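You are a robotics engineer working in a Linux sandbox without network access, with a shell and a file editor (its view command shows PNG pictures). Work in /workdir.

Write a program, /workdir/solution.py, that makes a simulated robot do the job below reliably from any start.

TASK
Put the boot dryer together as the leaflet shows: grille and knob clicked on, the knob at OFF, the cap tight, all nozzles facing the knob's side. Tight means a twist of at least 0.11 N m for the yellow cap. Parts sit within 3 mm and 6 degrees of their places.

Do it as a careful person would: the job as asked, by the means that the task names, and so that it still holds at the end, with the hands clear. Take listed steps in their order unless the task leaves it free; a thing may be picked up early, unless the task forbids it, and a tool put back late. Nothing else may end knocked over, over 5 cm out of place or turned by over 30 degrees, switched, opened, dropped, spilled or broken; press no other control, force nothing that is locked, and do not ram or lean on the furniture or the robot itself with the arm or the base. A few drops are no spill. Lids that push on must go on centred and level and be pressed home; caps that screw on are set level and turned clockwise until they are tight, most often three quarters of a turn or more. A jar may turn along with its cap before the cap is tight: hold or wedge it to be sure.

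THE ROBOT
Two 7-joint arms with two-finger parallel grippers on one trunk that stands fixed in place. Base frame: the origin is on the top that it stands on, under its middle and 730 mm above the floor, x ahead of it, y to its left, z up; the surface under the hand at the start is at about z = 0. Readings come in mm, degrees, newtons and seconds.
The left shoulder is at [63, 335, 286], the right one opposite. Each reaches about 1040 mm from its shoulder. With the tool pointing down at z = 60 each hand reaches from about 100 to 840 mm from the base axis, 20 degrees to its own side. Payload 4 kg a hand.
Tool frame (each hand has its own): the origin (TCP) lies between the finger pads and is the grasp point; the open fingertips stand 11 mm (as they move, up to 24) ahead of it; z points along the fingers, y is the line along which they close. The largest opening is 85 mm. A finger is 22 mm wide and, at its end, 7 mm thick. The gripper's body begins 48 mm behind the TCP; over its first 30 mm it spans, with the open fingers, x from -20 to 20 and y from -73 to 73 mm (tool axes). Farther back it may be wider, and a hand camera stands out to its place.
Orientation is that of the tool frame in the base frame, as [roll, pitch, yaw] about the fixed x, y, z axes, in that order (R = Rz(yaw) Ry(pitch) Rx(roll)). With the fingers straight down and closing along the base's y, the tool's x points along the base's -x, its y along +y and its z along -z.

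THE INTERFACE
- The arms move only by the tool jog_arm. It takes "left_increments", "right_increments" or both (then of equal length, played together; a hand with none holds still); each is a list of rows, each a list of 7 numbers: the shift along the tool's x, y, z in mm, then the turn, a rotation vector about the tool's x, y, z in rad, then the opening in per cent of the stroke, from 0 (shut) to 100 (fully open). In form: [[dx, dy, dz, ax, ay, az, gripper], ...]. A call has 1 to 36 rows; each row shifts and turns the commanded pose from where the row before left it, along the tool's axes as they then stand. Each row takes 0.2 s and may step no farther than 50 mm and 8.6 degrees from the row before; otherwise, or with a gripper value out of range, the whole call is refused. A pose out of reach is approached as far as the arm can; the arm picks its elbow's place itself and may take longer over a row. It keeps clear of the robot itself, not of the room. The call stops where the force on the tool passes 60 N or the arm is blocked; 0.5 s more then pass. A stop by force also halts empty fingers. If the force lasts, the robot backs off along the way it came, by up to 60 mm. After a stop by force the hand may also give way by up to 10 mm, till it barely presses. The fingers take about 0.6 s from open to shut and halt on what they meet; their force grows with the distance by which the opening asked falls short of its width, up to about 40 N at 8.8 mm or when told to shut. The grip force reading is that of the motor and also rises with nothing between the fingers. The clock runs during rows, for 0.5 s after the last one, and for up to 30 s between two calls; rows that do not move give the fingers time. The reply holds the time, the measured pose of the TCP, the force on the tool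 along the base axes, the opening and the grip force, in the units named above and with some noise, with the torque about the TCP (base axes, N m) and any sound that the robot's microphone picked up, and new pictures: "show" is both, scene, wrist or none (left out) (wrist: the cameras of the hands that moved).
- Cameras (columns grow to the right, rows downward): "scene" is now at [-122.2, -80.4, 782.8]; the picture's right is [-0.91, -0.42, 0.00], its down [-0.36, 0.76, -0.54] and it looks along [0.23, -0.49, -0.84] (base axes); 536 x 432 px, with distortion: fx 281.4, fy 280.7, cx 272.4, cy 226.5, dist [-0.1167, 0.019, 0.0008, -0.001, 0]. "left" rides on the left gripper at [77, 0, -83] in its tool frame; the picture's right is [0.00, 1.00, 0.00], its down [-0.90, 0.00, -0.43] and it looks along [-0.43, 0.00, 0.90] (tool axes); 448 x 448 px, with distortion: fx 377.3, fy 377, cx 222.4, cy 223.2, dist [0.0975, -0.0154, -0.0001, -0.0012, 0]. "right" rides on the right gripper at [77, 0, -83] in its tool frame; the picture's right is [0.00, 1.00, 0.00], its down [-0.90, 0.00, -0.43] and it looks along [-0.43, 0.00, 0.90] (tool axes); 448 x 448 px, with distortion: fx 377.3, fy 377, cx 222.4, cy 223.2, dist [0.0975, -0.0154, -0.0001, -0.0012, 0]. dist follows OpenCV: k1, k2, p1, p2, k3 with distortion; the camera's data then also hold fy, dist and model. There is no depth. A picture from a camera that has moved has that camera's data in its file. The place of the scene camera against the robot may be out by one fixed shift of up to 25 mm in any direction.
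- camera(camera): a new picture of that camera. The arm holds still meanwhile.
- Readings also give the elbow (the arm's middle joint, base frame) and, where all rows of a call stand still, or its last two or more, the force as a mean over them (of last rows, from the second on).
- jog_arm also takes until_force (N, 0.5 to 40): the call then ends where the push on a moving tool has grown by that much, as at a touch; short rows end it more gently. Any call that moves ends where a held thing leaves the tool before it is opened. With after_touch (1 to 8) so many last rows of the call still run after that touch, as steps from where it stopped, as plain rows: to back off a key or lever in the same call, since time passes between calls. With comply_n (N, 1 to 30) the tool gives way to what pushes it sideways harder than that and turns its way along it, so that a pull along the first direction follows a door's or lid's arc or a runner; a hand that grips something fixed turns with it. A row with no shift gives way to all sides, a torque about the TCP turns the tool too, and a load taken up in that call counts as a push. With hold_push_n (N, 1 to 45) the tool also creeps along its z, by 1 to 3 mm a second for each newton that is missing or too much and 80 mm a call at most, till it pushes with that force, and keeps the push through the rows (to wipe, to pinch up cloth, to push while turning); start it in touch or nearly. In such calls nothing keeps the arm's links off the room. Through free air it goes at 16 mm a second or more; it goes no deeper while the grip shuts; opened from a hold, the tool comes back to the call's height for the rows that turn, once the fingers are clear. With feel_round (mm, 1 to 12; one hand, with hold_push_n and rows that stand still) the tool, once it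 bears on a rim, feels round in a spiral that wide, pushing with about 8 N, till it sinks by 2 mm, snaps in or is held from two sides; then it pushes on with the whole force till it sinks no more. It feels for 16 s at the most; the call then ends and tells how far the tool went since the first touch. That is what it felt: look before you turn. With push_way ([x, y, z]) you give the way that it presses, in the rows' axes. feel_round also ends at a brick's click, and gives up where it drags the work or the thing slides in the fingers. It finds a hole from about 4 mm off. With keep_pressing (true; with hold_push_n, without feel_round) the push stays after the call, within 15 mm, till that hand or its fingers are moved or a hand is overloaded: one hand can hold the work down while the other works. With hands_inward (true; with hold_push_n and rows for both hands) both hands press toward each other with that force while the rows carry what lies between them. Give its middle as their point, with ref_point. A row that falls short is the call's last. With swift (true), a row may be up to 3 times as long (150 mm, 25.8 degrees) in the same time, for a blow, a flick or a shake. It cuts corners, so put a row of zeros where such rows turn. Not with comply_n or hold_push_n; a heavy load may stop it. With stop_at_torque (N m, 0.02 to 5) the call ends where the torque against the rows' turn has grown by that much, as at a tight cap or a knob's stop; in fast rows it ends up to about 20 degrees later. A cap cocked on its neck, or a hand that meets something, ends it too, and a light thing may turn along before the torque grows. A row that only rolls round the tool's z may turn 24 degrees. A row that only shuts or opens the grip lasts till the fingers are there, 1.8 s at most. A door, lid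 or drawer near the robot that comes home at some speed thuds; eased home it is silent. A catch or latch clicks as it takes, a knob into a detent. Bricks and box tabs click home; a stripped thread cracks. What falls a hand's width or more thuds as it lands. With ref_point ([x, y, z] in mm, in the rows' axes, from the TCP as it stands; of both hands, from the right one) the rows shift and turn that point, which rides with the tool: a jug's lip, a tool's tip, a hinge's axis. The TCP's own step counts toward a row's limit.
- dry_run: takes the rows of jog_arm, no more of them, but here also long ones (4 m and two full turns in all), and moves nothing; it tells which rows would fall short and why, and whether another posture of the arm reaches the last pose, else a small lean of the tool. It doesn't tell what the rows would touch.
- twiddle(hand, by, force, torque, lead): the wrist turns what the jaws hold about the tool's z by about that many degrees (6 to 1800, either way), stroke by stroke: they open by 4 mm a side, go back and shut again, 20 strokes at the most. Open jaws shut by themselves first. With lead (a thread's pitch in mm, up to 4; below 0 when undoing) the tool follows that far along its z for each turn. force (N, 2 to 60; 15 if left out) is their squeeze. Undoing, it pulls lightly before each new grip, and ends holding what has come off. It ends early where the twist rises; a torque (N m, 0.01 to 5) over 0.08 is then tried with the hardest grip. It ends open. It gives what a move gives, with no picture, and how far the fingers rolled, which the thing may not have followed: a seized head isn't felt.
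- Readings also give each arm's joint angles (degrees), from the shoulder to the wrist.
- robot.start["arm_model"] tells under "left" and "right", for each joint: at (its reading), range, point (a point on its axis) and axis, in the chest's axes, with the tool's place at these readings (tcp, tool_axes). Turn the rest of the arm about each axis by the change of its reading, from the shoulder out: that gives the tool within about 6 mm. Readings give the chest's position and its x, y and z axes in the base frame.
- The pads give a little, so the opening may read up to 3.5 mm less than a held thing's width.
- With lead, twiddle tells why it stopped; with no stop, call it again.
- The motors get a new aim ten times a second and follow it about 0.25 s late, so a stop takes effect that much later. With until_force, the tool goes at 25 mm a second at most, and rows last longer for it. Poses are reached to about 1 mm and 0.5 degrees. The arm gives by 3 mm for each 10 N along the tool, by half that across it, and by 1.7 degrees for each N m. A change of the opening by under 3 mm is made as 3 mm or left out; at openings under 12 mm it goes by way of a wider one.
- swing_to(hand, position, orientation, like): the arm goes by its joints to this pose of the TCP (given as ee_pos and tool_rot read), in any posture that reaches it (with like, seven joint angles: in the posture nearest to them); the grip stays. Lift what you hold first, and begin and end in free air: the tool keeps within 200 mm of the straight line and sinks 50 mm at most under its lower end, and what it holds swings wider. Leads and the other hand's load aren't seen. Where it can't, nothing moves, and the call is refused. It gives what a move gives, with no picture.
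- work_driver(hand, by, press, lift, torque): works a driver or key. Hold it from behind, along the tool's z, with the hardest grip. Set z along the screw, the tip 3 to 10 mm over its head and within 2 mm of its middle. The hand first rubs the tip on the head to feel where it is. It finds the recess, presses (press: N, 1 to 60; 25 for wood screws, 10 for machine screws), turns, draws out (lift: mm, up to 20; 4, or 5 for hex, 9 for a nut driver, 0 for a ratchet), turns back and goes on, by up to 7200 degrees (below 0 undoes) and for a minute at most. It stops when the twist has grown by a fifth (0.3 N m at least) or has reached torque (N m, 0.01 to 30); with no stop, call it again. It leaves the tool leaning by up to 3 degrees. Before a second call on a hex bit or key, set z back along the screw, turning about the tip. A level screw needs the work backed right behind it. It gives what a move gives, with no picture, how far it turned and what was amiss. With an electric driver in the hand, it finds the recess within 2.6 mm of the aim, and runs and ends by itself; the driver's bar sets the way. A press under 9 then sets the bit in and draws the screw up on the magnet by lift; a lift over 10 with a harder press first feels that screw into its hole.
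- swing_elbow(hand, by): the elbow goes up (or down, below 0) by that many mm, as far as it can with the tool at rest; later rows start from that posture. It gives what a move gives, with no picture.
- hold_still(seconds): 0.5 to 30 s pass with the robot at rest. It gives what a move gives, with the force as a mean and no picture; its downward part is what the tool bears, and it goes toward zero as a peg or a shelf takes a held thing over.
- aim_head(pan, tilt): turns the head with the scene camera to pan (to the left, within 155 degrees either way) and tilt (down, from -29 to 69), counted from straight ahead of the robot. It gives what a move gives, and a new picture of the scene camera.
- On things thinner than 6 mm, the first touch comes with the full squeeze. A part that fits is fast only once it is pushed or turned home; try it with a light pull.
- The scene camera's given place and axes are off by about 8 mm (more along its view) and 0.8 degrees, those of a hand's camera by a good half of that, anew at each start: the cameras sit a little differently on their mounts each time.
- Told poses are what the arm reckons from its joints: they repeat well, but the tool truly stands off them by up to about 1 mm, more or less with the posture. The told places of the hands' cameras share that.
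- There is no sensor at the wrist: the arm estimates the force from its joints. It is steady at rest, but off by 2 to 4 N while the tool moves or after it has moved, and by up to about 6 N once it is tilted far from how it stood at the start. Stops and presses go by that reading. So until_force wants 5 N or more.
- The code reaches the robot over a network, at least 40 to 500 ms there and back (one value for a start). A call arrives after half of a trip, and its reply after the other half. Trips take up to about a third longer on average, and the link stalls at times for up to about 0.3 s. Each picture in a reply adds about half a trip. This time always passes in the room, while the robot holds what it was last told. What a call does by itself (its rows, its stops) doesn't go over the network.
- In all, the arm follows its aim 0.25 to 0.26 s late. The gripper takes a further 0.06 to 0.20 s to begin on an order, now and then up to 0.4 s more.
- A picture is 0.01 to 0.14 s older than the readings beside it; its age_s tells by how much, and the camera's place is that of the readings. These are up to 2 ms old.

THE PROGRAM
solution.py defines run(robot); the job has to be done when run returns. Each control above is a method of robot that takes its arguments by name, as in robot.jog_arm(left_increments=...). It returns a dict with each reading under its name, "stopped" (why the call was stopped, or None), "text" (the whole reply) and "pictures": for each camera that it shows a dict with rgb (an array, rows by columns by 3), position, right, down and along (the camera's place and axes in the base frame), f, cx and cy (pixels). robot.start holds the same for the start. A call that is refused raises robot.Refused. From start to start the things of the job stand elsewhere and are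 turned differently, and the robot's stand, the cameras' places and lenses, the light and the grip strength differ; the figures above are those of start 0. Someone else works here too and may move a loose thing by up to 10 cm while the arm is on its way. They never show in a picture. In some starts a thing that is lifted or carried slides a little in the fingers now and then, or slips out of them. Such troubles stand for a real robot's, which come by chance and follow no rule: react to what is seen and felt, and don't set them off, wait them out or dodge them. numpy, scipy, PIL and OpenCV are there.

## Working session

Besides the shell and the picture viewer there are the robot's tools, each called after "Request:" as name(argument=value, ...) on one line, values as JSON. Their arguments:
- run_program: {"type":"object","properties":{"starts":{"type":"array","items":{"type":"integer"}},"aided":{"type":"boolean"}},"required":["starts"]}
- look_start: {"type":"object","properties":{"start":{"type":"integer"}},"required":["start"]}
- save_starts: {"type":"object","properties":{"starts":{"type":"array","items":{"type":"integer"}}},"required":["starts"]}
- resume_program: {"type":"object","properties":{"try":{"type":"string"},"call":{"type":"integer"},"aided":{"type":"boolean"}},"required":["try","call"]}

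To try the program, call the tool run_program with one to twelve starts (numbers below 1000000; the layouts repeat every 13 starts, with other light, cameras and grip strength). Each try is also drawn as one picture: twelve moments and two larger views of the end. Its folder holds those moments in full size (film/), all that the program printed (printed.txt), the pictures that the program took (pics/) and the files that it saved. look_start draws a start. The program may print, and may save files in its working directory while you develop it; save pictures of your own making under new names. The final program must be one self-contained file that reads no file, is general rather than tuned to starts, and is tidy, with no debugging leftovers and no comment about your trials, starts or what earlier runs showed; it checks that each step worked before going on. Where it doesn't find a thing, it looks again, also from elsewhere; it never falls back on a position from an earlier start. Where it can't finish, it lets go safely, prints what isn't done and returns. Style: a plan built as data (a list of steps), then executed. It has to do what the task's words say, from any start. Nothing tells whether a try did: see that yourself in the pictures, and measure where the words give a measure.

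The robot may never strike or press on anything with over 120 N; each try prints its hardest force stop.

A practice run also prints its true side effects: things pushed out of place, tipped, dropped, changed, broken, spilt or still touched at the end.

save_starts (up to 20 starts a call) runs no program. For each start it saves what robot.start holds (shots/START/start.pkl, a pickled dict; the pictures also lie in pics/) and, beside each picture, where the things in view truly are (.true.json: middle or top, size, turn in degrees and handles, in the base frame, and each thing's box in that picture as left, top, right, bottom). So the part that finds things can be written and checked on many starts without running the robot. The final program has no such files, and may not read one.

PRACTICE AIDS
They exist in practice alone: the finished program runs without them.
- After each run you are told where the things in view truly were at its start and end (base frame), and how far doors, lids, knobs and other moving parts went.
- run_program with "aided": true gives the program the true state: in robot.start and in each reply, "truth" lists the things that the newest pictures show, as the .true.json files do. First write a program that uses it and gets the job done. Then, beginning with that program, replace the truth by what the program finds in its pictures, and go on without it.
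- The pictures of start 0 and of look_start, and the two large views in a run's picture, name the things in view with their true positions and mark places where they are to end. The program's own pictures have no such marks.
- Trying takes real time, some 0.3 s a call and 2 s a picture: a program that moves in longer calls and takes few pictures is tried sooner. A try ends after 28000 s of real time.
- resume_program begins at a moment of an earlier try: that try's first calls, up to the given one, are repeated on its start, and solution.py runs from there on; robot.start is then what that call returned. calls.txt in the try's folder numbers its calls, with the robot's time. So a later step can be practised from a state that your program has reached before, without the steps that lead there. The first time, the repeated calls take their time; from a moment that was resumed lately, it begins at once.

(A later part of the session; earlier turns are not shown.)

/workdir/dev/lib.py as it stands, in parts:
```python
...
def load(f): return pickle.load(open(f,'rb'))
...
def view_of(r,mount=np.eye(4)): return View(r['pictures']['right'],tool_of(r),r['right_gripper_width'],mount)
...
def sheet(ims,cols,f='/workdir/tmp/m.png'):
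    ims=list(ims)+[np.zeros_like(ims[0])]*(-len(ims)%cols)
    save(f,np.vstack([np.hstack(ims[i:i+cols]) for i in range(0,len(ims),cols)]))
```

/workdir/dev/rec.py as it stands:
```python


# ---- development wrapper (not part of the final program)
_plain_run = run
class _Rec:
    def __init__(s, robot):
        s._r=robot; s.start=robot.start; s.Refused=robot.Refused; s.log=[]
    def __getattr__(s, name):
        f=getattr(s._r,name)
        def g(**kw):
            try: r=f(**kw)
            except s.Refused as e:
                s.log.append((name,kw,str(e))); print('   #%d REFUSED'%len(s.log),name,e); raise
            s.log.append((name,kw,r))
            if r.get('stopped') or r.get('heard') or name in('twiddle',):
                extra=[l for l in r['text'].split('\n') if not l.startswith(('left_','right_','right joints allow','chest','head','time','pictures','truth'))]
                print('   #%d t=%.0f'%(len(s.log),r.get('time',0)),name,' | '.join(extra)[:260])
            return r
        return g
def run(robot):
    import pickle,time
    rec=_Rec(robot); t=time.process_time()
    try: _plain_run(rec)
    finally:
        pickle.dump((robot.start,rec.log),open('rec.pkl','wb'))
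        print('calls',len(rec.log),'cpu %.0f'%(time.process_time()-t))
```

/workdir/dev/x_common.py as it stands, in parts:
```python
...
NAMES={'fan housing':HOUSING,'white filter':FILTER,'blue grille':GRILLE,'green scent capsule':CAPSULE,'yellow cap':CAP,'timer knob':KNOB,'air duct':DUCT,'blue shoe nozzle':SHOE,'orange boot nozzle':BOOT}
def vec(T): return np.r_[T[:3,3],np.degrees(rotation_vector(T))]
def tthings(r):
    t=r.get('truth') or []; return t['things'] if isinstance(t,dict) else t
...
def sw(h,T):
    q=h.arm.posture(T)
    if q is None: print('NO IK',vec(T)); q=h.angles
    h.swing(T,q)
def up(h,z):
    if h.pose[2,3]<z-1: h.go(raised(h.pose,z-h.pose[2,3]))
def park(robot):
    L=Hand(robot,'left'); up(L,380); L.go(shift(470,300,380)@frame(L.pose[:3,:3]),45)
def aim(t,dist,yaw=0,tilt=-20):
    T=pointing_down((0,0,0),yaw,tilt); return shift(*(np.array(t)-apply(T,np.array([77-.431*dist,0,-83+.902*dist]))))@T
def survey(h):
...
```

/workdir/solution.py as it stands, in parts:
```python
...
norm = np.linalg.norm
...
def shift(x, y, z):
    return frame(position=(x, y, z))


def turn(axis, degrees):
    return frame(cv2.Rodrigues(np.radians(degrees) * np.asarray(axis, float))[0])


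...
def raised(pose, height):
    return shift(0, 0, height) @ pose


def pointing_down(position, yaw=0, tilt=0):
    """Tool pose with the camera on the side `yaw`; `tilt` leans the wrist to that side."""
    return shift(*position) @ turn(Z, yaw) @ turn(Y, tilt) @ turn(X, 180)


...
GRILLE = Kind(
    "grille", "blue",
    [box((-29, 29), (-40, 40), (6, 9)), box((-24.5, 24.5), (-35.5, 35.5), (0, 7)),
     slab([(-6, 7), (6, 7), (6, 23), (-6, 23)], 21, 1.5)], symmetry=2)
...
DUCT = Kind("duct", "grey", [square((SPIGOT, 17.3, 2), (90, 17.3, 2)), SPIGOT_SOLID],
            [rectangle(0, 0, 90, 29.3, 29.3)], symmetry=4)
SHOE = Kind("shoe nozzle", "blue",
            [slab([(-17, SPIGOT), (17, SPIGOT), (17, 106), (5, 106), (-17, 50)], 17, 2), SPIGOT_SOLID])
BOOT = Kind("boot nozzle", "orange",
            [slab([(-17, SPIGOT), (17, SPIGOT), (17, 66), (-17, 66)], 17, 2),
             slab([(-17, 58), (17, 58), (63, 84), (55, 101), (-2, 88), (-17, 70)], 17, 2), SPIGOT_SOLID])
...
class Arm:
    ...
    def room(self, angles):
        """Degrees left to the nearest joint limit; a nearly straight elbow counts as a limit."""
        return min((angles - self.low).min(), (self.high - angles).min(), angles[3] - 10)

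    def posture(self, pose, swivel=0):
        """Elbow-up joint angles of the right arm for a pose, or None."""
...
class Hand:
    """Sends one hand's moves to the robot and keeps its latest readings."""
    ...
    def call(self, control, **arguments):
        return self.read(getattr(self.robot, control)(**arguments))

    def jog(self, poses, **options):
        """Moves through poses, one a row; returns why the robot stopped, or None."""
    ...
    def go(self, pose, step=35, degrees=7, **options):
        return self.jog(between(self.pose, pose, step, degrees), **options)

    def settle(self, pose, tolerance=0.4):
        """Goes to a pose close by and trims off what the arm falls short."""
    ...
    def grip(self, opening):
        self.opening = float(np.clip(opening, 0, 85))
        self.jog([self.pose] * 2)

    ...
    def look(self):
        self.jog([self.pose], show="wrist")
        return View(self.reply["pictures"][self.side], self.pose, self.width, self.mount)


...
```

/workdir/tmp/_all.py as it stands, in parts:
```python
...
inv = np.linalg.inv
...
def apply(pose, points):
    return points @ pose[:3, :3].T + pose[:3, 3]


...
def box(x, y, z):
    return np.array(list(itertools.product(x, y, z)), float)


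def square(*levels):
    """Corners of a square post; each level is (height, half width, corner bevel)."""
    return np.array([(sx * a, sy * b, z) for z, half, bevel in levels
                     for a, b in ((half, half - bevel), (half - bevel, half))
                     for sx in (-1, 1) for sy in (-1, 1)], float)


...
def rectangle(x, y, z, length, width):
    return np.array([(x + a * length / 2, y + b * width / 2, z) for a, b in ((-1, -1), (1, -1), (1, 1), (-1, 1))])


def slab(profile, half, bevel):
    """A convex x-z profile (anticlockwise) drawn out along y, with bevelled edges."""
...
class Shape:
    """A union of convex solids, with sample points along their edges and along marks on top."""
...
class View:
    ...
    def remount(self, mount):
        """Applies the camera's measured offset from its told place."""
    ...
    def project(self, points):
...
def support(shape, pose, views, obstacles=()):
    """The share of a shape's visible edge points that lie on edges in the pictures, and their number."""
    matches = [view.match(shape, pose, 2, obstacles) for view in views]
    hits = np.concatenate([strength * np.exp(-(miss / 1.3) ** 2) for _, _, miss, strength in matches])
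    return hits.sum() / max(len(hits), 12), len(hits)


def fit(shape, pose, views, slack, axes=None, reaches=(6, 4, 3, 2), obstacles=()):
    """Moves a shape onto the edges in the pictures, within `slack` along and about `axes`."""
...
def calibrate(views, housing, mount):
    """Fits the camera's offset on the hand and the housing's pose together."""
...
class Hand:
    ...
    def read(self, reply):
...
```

View /workdir/tmp/m.png

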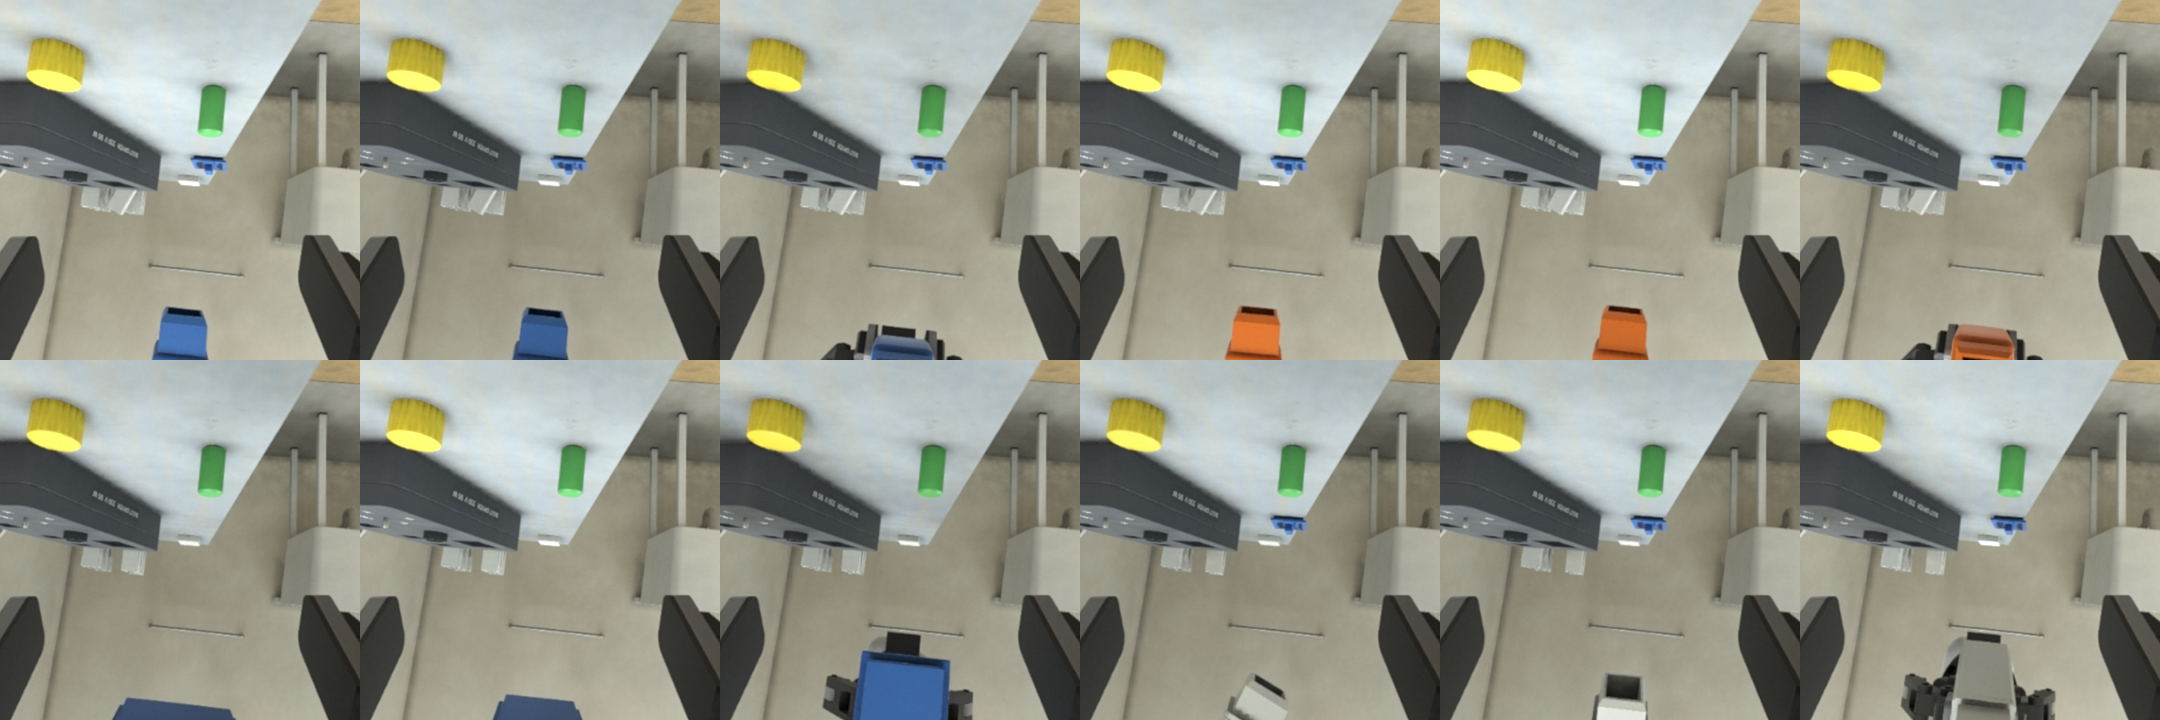

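```bash
cd /workdir && cat > dev/x4.py <<'E'
def run(robot):
    park(robot); h=Hand(robot,'right'); H,seen=survey(h)
    def around(c,L):
        for yaw,tilt,d in L:
            T=aim(c,d,yaw,tilt); q=h.arm.posture(T)
            if q is None or h.arm.room(q)<2: print('skip',yaw,tilt); continue
            up(h,200); sw(h,raised(T,max(0,200-T[2,3]))); h.go(T); h.jog([T]); h.look()
    def lay(kind,P,G,spot,yaw,roll):
        T=P@G; up(h,240); sw(h,raised(T,240-T[2,3])); h.grip(58); h.go(T@shift(0,0,-100)); h.look(); h.go(T@shift(0,0,-20)); h.settle(T); h.look(); h.grip(0); h.look()
        h.go(raised(h.pose,30),5); up(h,240); h.look()
        Q=shift(*spot)@turn(Z,yaw)@turn(X,roll); T=Q@G
        sw(h,raised(T,240-T[2,3])); h.look(); h.go(T); h.look(); h.grip(85); h.go(raised(h.pose,120)); h.look()
        t=[t for t in tthings(h.reply) if NAMES.get(t['name']) is kind]; t=min(t,key=lambda t:norm(np.array(t['centre'])-spot)); print(t)
        around(t['centre'],[(0,-25,230),(-60,10,220),(40,20,220),(-120,0,220),(0,30,220)])
    B=sorted([p for k,p in seen if k is BOOT],key=lambda p:p[1,3]); S=sorted([p for k,p in seen if k is SHOE],key=lambda p:p[1,3]); D=sorted([p for k,p in seen if k is DUCT],key=lambda p:-p[1,3])
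    g=[p for k,p in seen if k is GRILLE][0]
    around(g[:3,3]+[0,0,10],[(0,-25,200),(-60,30,200),(0,35,200),(-100,30,200)])
    lay(BOOT,B[0],pointing_down((14,0,84),0,28),(350,-560,16),0,-40)
    lay(SHOE,S[0],pointing_down((8,0,88),0,28),(370,-450,16),0,-40)
    lay(DUCT,D[0],pointing_down((0,0,86),0,0),(380,-260,16),0,-40)
    print('elbow',h.reply['right_elbow'],h.angles)
    h.go(pointing_down((380,-800,250))); print('elbow',h.reply['right_elbow'],h.angles)
    h.call('swing_elbow',hand='right',by=200); print('elbow',h.reply['right_elbow'],h.angles,h.reply['time'],vec(h.pose),h.reply['text'][-300:])
    h.go(pointing_down((300,-250,250),0,20)); print('elbow',h.reply['right_elbow'],h.angles,h.reply['time'])
    h.call('swing_elbow',hand='right',by=200); print('elbow',h.reply['right_elbow'],h.angles,h.reply['time'],vec(h.pose))
E
cat src/*.py dev/x_common.py dev/x4.py dev/rec.py > solution.py
```

```text
(no output)
```

Request:
run_program(starts=[1], aided=true)

```text
start 1: the program ran to its end; ended at 353 s after 170 calls; force stops 0; side effects: none; picture: runs/014_start1/film.png
truly, at the start (base frame, mm): fan housing middle [212.0, -505.0, 38.0], turned 87.0 degrees; air duct middle [230.0, -875.0, 51.0], turned 95.0 degrees; air duct middle [151.0, -882.0, 51.0], turned 95.0 degrees; air duct middle [224.0, -803.0, 51.0], turned 95.0 degrees; air duct middle [144.0, -810.0, 51.0], turned 95.0 degrees; air duct middle [217.0, -731.0, 51.0], turned 95.0 degrees; air duct middle [137.0, -738.0, 51.0], turned 95.0 degrees; orange boot nozzle middle [208.0, -216.0, 56.0], turned 109.0 degrees; blue shoe nozzle middle [165.0, -159.0, 59.0], turned 109.0 degrees; orange boot nozzle middle [164.0, -88.0, 56.0], turned 109.0 degrees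; blue shoe nozzle middle [120.0, -31.0, 59.0], turned 109.0 degrees; green scent capsule middle [420.0, -315.0, 21.0], turned 116.0 degrees; blue grille middle [385.0, -686.0, 12.0], turned 74.0 degrees; yellow cap middle [275.0, -136.0, 13.0], turned 80.0 degrees; timer knob middle [353.0, -100.0, 9.0], turned 129.0 degrees; red side board middle [390.0, 170.0, 43.0], turned 90.0 degrees
truly, at the end (base frame, mm): fan housing middle [212.0, -505.0, 38.0], turned 87.0 degrees; air duct middle [230.0, -875.0, 51.0], turned 95.0 degrees; air duct middle [151.0, -882.0, 51.0], turned 95.0 degrees; air duct middle [224.0, -803.0, 51.0], turned 95.0 degrees; air duct middle [144.0, -810.0, 51.0], turned 95.0 degrees; air duct middle [379.0, -218.0, 17.0], turned -92.0 degrees; air duct middle [137.0, -738.0, 51.0], turned 95.0 degrees; orange boot nozzle middle [375.0, -526.0, 17.0], turned 44.0 degrees; blue shoe nozzle middle [373.0, -408.0, 17.0], turned 10.0 degrees; orange boot nozzle middle [164.0, -88.0, 56.0], turned 109.0 degrees; blue shoe nozzle middle [120.0, -31.0, 59.0], turned 109.0 degrees; green scent capsule middle [420.0, -315.0, 21.0], turned 116.0 degrees; yellow cap middle [275.0, -136.0, 13.0], turned 80.0 degrees; timer knob middle [353.0, -100.0, 9.0], turned 129.0 degrees; nozzle holder middle [154.0, -127.0, 13.0], turned 109.0 degrees; red side board middle [390.0, 170.0, 43.0], turned 90.0 degrees
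housing [ 211.9 -504.8    1.2   -0.    -0.    -3.1] mount [-3.2  1.8  5.2  2.1  0.7  0.3] (np.float64(0.8242957989722511), 1693)
{'name': 'orange boot nozzle', 'centre': [375.0, -526.0, 17.0], 'size': [34.0, 80.0, 100.0], 'yaw': 44.0, 'tilt': 90, 'foot_top_z': [0.0, 34.0]}
{'name': 'blue shoe nozzle', 'centre': [373.0, -408.0, 17.0], 'size': [34.0, 34.0, 106.0], 'yaw': 10.0, 'tilt': 90, 'foot_top_z': [0.0, 34.0]}
skip 0 -25
{'name': 'air duct', 'centre': [379.0, -218.0, 17.0], 'size': [35.0, 35.0, 90.0], 'yaw': -92.0, 'tilt': 90, 'foot_top_z': [0.0, 35.0]}
skip 0 -25
elbow [365.1, -275.9, 570.9] [11.1 47.4 -0.6 80.8 -5.6 81.  -9.1]
elbow [212.9, -538.9, 616.9] [-52.7  37.9   6.9  62.7  -4.4  79.8  58.8]
elbow [212.9, -538.0, 618.0] [-52.5  37.7   7.   63.   -4.3  79.5  58.7] 347.7 [ 378.1 -799.2  250.8  180.    -0.3   -0. ] rce: 0.2
right_joint angles: [-52.5, 37.7, 7.0, 63.0, -4.3, 79.5, 58.7]
right_elbow: [212.9, -538.0, 618.0]
right hand out of reach, approached as far as the arm can: row 1
chest position: [0.0, 0.1, 285.7]
chest axes: [[1.0, 0.0, 0.0], [0.0, 1.0, 0.0], [0.0, 0.0, 1.0]]
head pan, tilt: [-39.6, 65.9]
elbow [147.0, -331.1, 698.1] [  3.   12.  -12.  108.3  -2.5  79.4 -14.3] 351.9
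elbow [145.9, -331.1, 698.1] [  2.9  12.  -11.9 108.3  -2.6  79.4 -14.1] 352.9 [ 300.2 -250.5  249.7  177.2   -0.1  -31.4]
calls 170 cpu 2
```

```bash
cd /workdir && cat > tmp/a.py <<'E'
exec(open('/workdir/dev/lib.py').read())
st,log=load('runs/014_start1/rec.pkl')
P=[r for n,k,r in log if isinstance(r,dict) and r.get('pictures')]
ims=[]
for i,r in enumerate(P):
    if i<8: continue
    im=cv2.resize(r['pictures']['right']['rgb'],None,fx=.6,fy=.6,interpolation=cv2.INTER_AREA); cv2.putText(im,str(i),(5,20),0,.7,(255,0,0),2); ims.append(im)
sheet(ims,7)
E
python3 tmp/a.py
```

```text
(no output)
```

View /workdir/tmp/m.png

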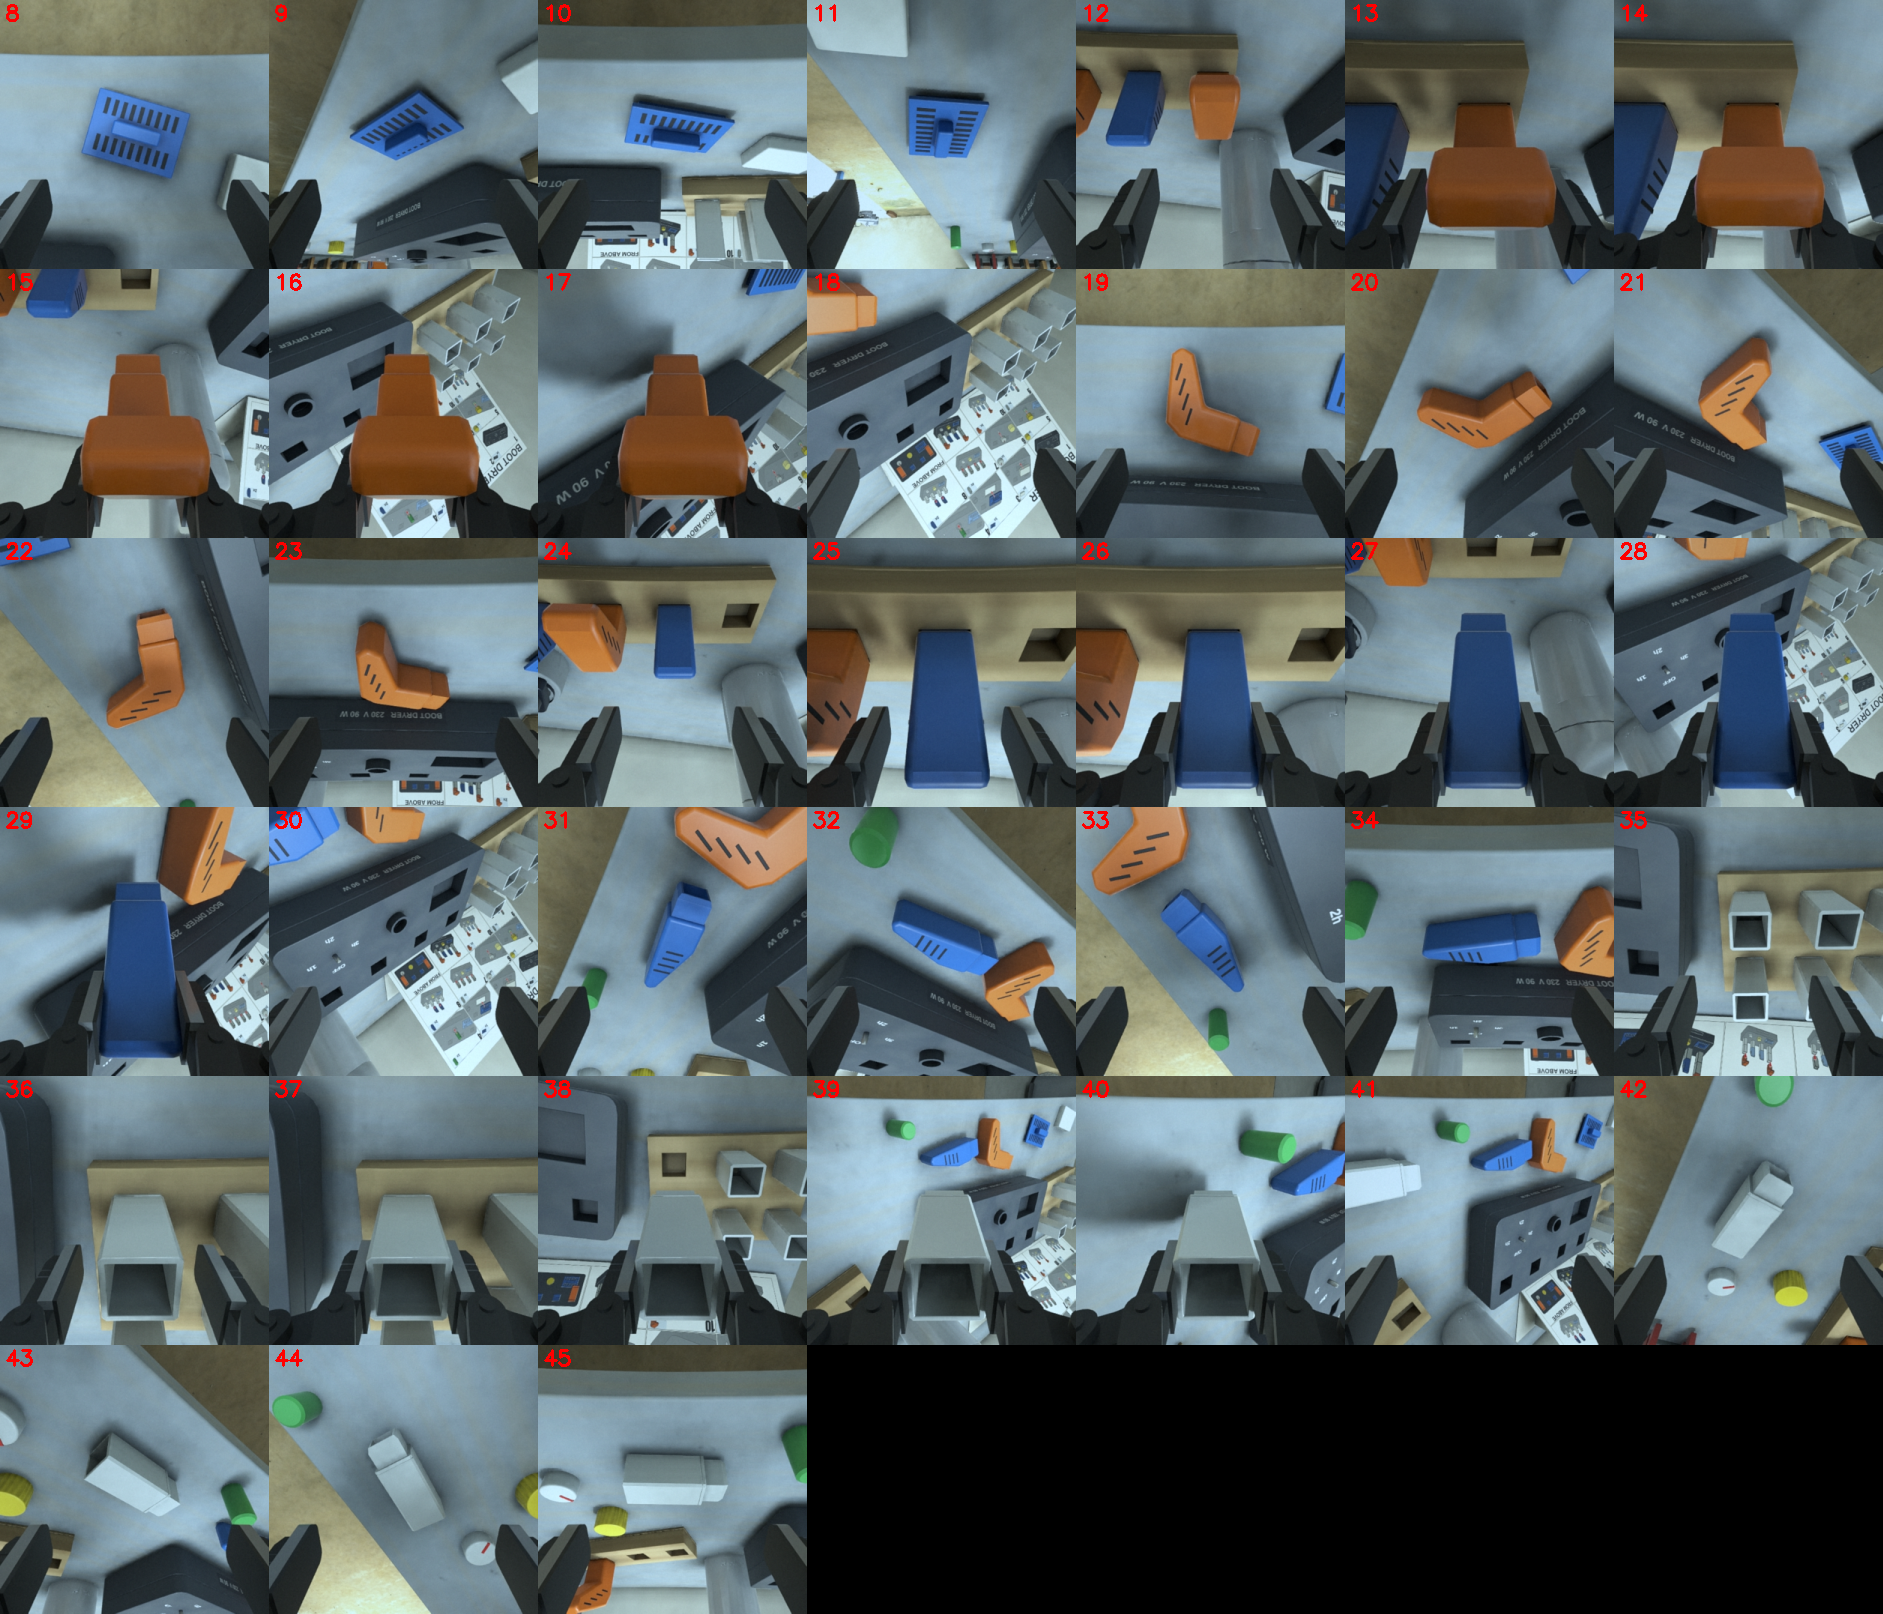

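```bash
cd /workdir && cat > tmp/d14.py <<'E'
exec(open('/workdir/dev/lib.py').read())
st,log=load('runs/014_start1/rec.pkl')
P=[r for n,k,r in log if isinstance(r,dict) and r.get('pictures')]
V=[view_of(r) for r in P]
H=shift(212,-505,0)@turn(Z,-3); C=[V[i] for i in (1,2,5,6,7,16,18,28,30,41)]
H,M=calibrate(C[:5],H,np.eye(4)); H,M=calibrate(C[:5],H,M)
for v in V: v.remount(M)
def ortho(v,T,y,xr=(-40,80),zr=(-10,120),s=6):
    xs=np.arange(*xr,1/s); zs=np.arange(*zr,1/s)[::-1]
    g=np.stack(np.broadcast_arrays(xs[None],y,zs[:,None]),-1)
    im=cv2.remap(v.rgb,v.project(apply(T,g)).astype(np.float32),None,cv2.INTER_CUBIC)
    o=im.copy()
    for x in range(xr[0],xr[1],10): cv2.line(o,((x-xr[0])*s,0),((x-xr[0])*s,9999),(255,255,255),1); cv2.putText(im,str(x),((x-xr[0])*s,12),0,.4,(255,0,0),1)
    for z in range(zr[0],zr[1],10): cv2.line(o,(0,(zr[1]-z)*s),(9999,(zr[1]-z)*s),(255,255,255),1); cv2.putText(im,str(z),(0,(zr[1]-z)*s),0,.4,(255,0,0),1)
    return (im*.75+o*.25).astype(np.uint8)
def best(kind,c,views,R):
    out=[]
    for yaw in range(0,360,8):
        T=shift(*c)@turn(Z,yaw)@R@shift(*-kind.shape.centre)
        T=fit(kind.shape,T,views,(5,5,0,0,0,8)); out.append((support(kind.shape,T,views)[0],T))
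    return max(out,key=lambda o:o[0])
E
cat > tmp/a.py <<'E'
exec(open('tmp/d14.py').read())
sb,B=best(BOOT,(375,-526,17),V[19:24],turn(X,-90)); ss,S=best(SHOE,(373,-408,17),V[31:35],turn(X,-90)); sd,D=best(DUCT,(379,-218,17.4),V[42:46],turn(X,-90))
print(sb,ss,sd); pickle.dump((B,S,D),open('tmp/bsd.pkl','wb'))
sheet([ortho(V[19],B,-17),ortho(V[22],B,-17),ortho(V[31],S,-17,(-60,60)),ortho(V[33],S,-17,(-60,60)),ortho(V[44],D,-17.4,(-60,60)),ortho(V[42],D,-17.4,(-60,60))],3)
E
python3 tmp/a.py
```

```text
0.6246379106436358 0.6792494627482962 0.6321639769293653
```

View /workdir/tmp/m.png

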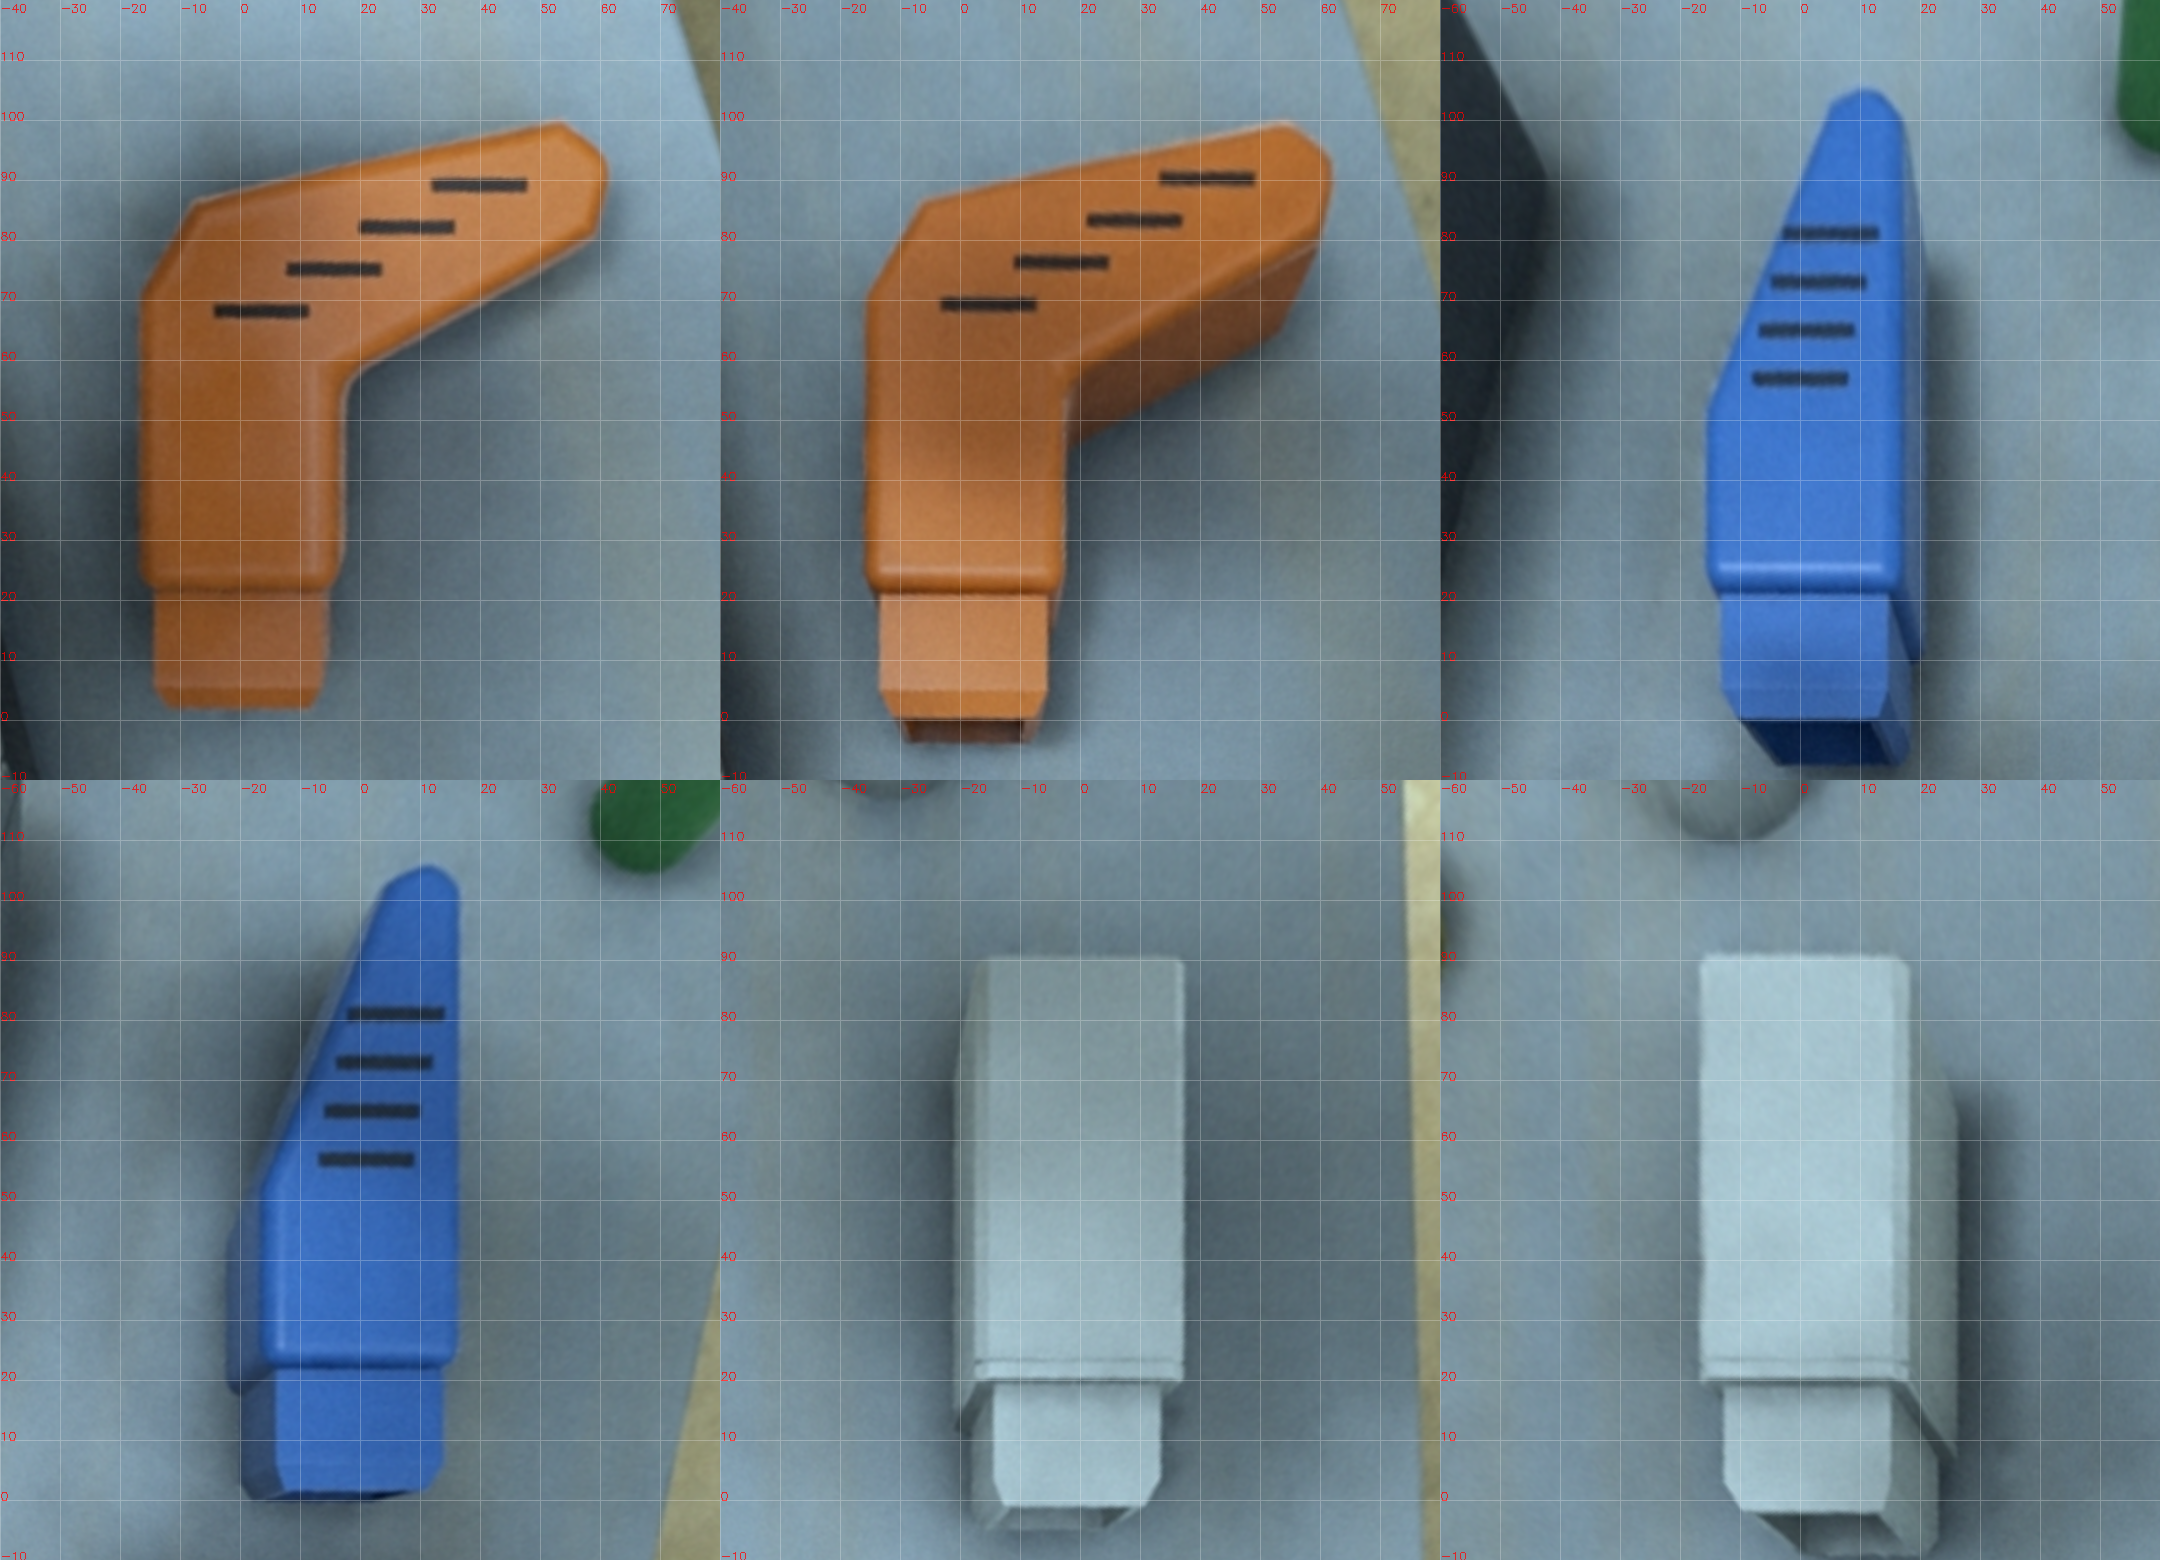

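```bash
cd /workdir && cat > tmp/opt.py <<'E'
exec(open('tmp/d14.py').read())
B,S,D=load('tmp/bsd.pkl')
def spig(p): return square((0,p['tip'],0),(p['ch'],p['sw'],0),(23,p['sw'],0))
def boot(p): return Shape([slab([(-17,p['z0']),(17,p['z0']),(17,66),(-17,66)],p['h'],p['b']),slab([(-17,p['z1']),(17,p['z1']),(p['x2'],p['z2']),(p['x3'],p['z3']),(p['x4'],p['z4']),(p['x5'],p['z5']),(-17,p['z6'])],p['h'],p['b']),spig(p)],(),4)
def shoe(p): return Shape([slab([(-17,p['z0']),(17,p['z0']),(17,p['z1']),(p['x2'],p['z2']),(p['x3'],p['z3']),(-17,p['z4'])],p['h'],p['b']),spig(p)],(),4)
def duct(p): return Shape([square((p['z0'],p['h'],p['b']),(90,p['h'],p['b'])),spig(p)],[rectangle(0,0,90,p['i'],p['i'])],4)
def grille(p): return Shape([box((-p['a'],p['a']),(-p['l'],p['l']),(p['z0'],p['z1'])),box((-24.5,24.5),(-35.5,35.5),(0,p['z0']+1)),slab([(-p['w'],p['z0']+.5),(p['w'],p['z0']+.5),(p['w'],p['z2']),(-p['w'],p['z2'])],p['hl'],p['b'])],(),4)
FLAT=(2,2,0.3,0,0,2); HAND=(2,1,2,1,1,1)
def score(sh,inst,refit=True):
    tot=n=0
    for it in inst:
        T=fit(sh,it[0],it[1],it[2],reaches=(3,2),obstacles=it[3]); s,k=support(sh,T,it[1],it[3]); tot+=s*k; n+=k
        if refit: it[0]=T
    return tot/n
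def optimise(f,p,inst,steps=(1,.5,.25)):
    for it in inst: it[0]=fit(f(p),it[0],it[1],np.array(it[2])*2,obstacles=it[3])
    for st in steps:
        cur=score(f(p),inst)
        for k in p:
            for sg in(1,-1):
                moved=False
                for _ in range(3):
                    q=dict(p); q[k]+=sg*st
                    if k=='b' and q[k]<.5: break
                    s=score(f(q),inst,False)
                    if s>cur+1e-3: p,cur,moved=q,s,True
                    else: break
                if moved: break
        print(f.__name__,'%.3f'%cur,{k:round(v,2) for k,v in p.items()},flush=True)
    return p
st2,log2=load('runs/010_start1/rec.pkl'); W={i:view_of(r,M) for i,(n,k,r) in enumerate(log2) if isinstance(r,dict) and r.get('pictures')}
plinth=Shape([box((-40,40),(-40,40),(-6,20))])
def racked(T,views): return [T,views,FLAT,[(plinth,T)]]
def held(G,view): return [view.tool@inv(G),[view],HAND,[]]
sp=dict(tip=12.2,ch=4,sw=14.3)
which=sys.argv[1]
if which=='a':
    Tb=shift(208,-216,6)@turn(Z,19)@shift(-23,0,0); G=pointing_down((14,0,84),0,28)
    I=[[B,V[19:24]+[V[31],V[33]],FLAT,[]],racked(Tb,[V[12],V[13],V[24]]),held(G,V[15]),held(G,V[16])]
    p=optimise(boot,dict(z0=20.5,h=17,b=2,z1=57,x2=60,z2=81,x3=63,z3=92,x4=54,z4=100.5,x5=-8,z5=87,z6=71,**sp),I); print(vec(I[1][0]),vec(Tb),[vec(inv(G@inv(it[1][0].tool)@it[0])) for it in I[2:]])
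    Tg=shift(385,-686,0)@turn(Z,-16)
    I=[[Tg,V[8:12]+[W[42]],FLAT,[]],held(pointing_down((0,0,35),-90),W[49]),held(pointing_down((0,0,35),-90),W[57])]
    p=optimise(grille,dict(a=29,l=40,z0=5,z1=8,w=6,z2=23,hl=21,b=1.5),I)
    T=I[0][0]@turn(X,-90); sheet([ortho(V[8],T,-p['z1'],(-50,50),(-50,50),8),ortho(W[42],T,-p['z1'],(-50,50),(-50,50),8)],2)
else:
    Ts=shift(165,-159,6)@turn(Z,19); G=pointing_down((8,0,88),0,28)
    I=[[S,V[31:35]+[V[39],V[41]],FLAT,[]],racked(Ts,[V[12],V[24],V[25]]),held(G,V[27]),held(G,V[28])]
    p=optimise(shoe,dict(z0=20.5,h=17,b=2,z1=101,x2=12,z2=106,x3=4,z3=103,z4=52,**sp),I); print(vec(I[1][0]),vec(Ts),[vec(inv(G@inv(it[1][0].tool)@it[0])) for it in I[2:]])
    Td=shift(217,-731,6)@turn(Z,5); G=pointing_down((0,0,86),0,0)
    I=[[D,V[42:46],FLAT,[]],racked(Td,[V[35],V[36]]),held(G,V[38]),held(G,V[40])]
    p=optimise(duct,dict(z0=20,h=17.4,b=2,i=29.3,**sp),I); print(vec(I[1][0]),vec(Td),[vec(inv(G@inv(it[1][0].tool)@it[0])) for it in I[2:]])
E
export OMP_NUM_THREADS=1 OPENBLAS_NUM_THREADS=1; (python3 tmp/opt.py a > tmp/oa.txt 2>&1 &  sleep 1; python3 tmp/opt.py b > tmp/ob.txt 2>&1; wait); cat tmp/oa.txt tmp/ob.txt
```

```text
boot 0.665 {'z0': 21.5, 'h': 17, 'b': 3, 'z1': 57, 'x2': 60, 'z2': 81, 'x3': 62, 'z3': 93, 'x4': 54, 'z4': 100.5, 'x5': -8, 'z5': 87, 'z6': 71, 'tip': 12.2, 'ch': 5, 'sw': 14.3}
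boot 0.680 {'z0': 21.5, 'h': 17, 'b': 2.5, 'z1': 57, 'x2': 59.5, 'z2': 81, 'x3': 61.5, 'z3': 93, 'x4': 54, 'z4': 100.5, 'x5': -8, 'z5': 86.5, 'z6': 71, 'tip': 11.7, 'ch': 5, 'sw': 14.3}
boot 0.704 {'z0': 21.5, 'h': 16.75, 'b': 2.25, 'z1': 57, 'x2': 59.75, 'z2': 81, 'x3': 61.5, 'z3': 93, 'x4': 54, 'z4': 100.5, 'x5': -8, 'z5': 86.5, 'z6': 71, 'tip': 11.7, 'ch': 4.75, 'sw': 14.3}
[ 189.16 -222.44    7.51    0.      0.     18.45] [ 186.25 -223.49    6.      0.      0.     19.  ] [array([ 0.59, -0.62,  0.97,  0.15,  0.61,  0.27]), array([ 0.97, -1.19,  0.79, -0.39,  0.58,  0.68])]
grille 0.706 {'a': 29, 'l': 40, 'z0': 4, 'z1': 7, 'w': 5, 'z2': 23, 'hl': 20, 'b': 2.5}
grille 0.723 {'a': 29.5, 'l': 40, 'z0': 4, 'z1': 7, 'w': 6.0, 'z2': 23, 'hl': 20, 'b': 2.5}
grille 0.751 {'a': 29.25, 'l': 40.25, 'z0': 3.75, 'z1': 7, 'w': 6.0, 'z2': 22.75, 'hl': 20, 'b': 2.5}
shoe 0.748 {'z0': 20.5, 'h': 16, 'b': 2, 'z1': 101, 'x2': 13, 'z2': 106, 'x3': 4, 'z3': 103, 'z4': 51, 'tip': 11.2, 'ch': 4, 'sw': 14.3}
shoe 0.822 {'z0': 21.0, 'h': 16.5, 'b': 2.5, 'z1': 101, 'x2': 12.5, 'z2': 105.5, 'x3': 4.5, 'z3': 103.5, 'z4': 50.5, 'tip': 11.2, 'ch': 4, 'sw': 14.3}
shoe 0.835 {'z0': 20.75, 'h': 16.5, 'b': 2.25, 'z1': 101, 'x2': 12.5, 'z2': 105.5, 'x3': 4.5, 'z3': 103.5, 'z4': 50.5, 'tip': 11.2, 'ch': 4, 'sw': 14.05}
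[ 164.27 -159.01    5.94   -0.      0.     19.68] [ 165. -159.    6.    0.    0.   19.] [array([ 1.29, -0.29, -0.6 ,  0.07, -0.83, -0.2 ]), array([ 1.41, -0.63, -0.77,  0.14, -1.32,  0.03])]
duct 0.805 {'z0': 20, 'h': 17.4, 'b': 2, 'i': 28.3, 'tip': 12.2, 'ch': 4, 'sw': 14.3}
duct 0.813 {'z0': 20, 'h': 17.4, 'b': 2, 'i': 28.8, 'tip': 12.2, 'ch': 3.5, 'sw': 14.3}
duct 0.814 {'z0': 20, 'h': 17.4, 'b': 1.75, 'i': 28.8, 'tip': 12.2, 'ch': 3.5, 'sw': 14.3}
[ 216.9  -730.34    7.76   -0.     -0.      5.38] [ 217. -731.    6.    0.    0.    5.] [array([ 1.11, -0.25, -0.83,  0.06, -0.63, -0.44]), array([ 3.5 , -1.63,  4.92, -1.01,  0.97,  0.69])]
```

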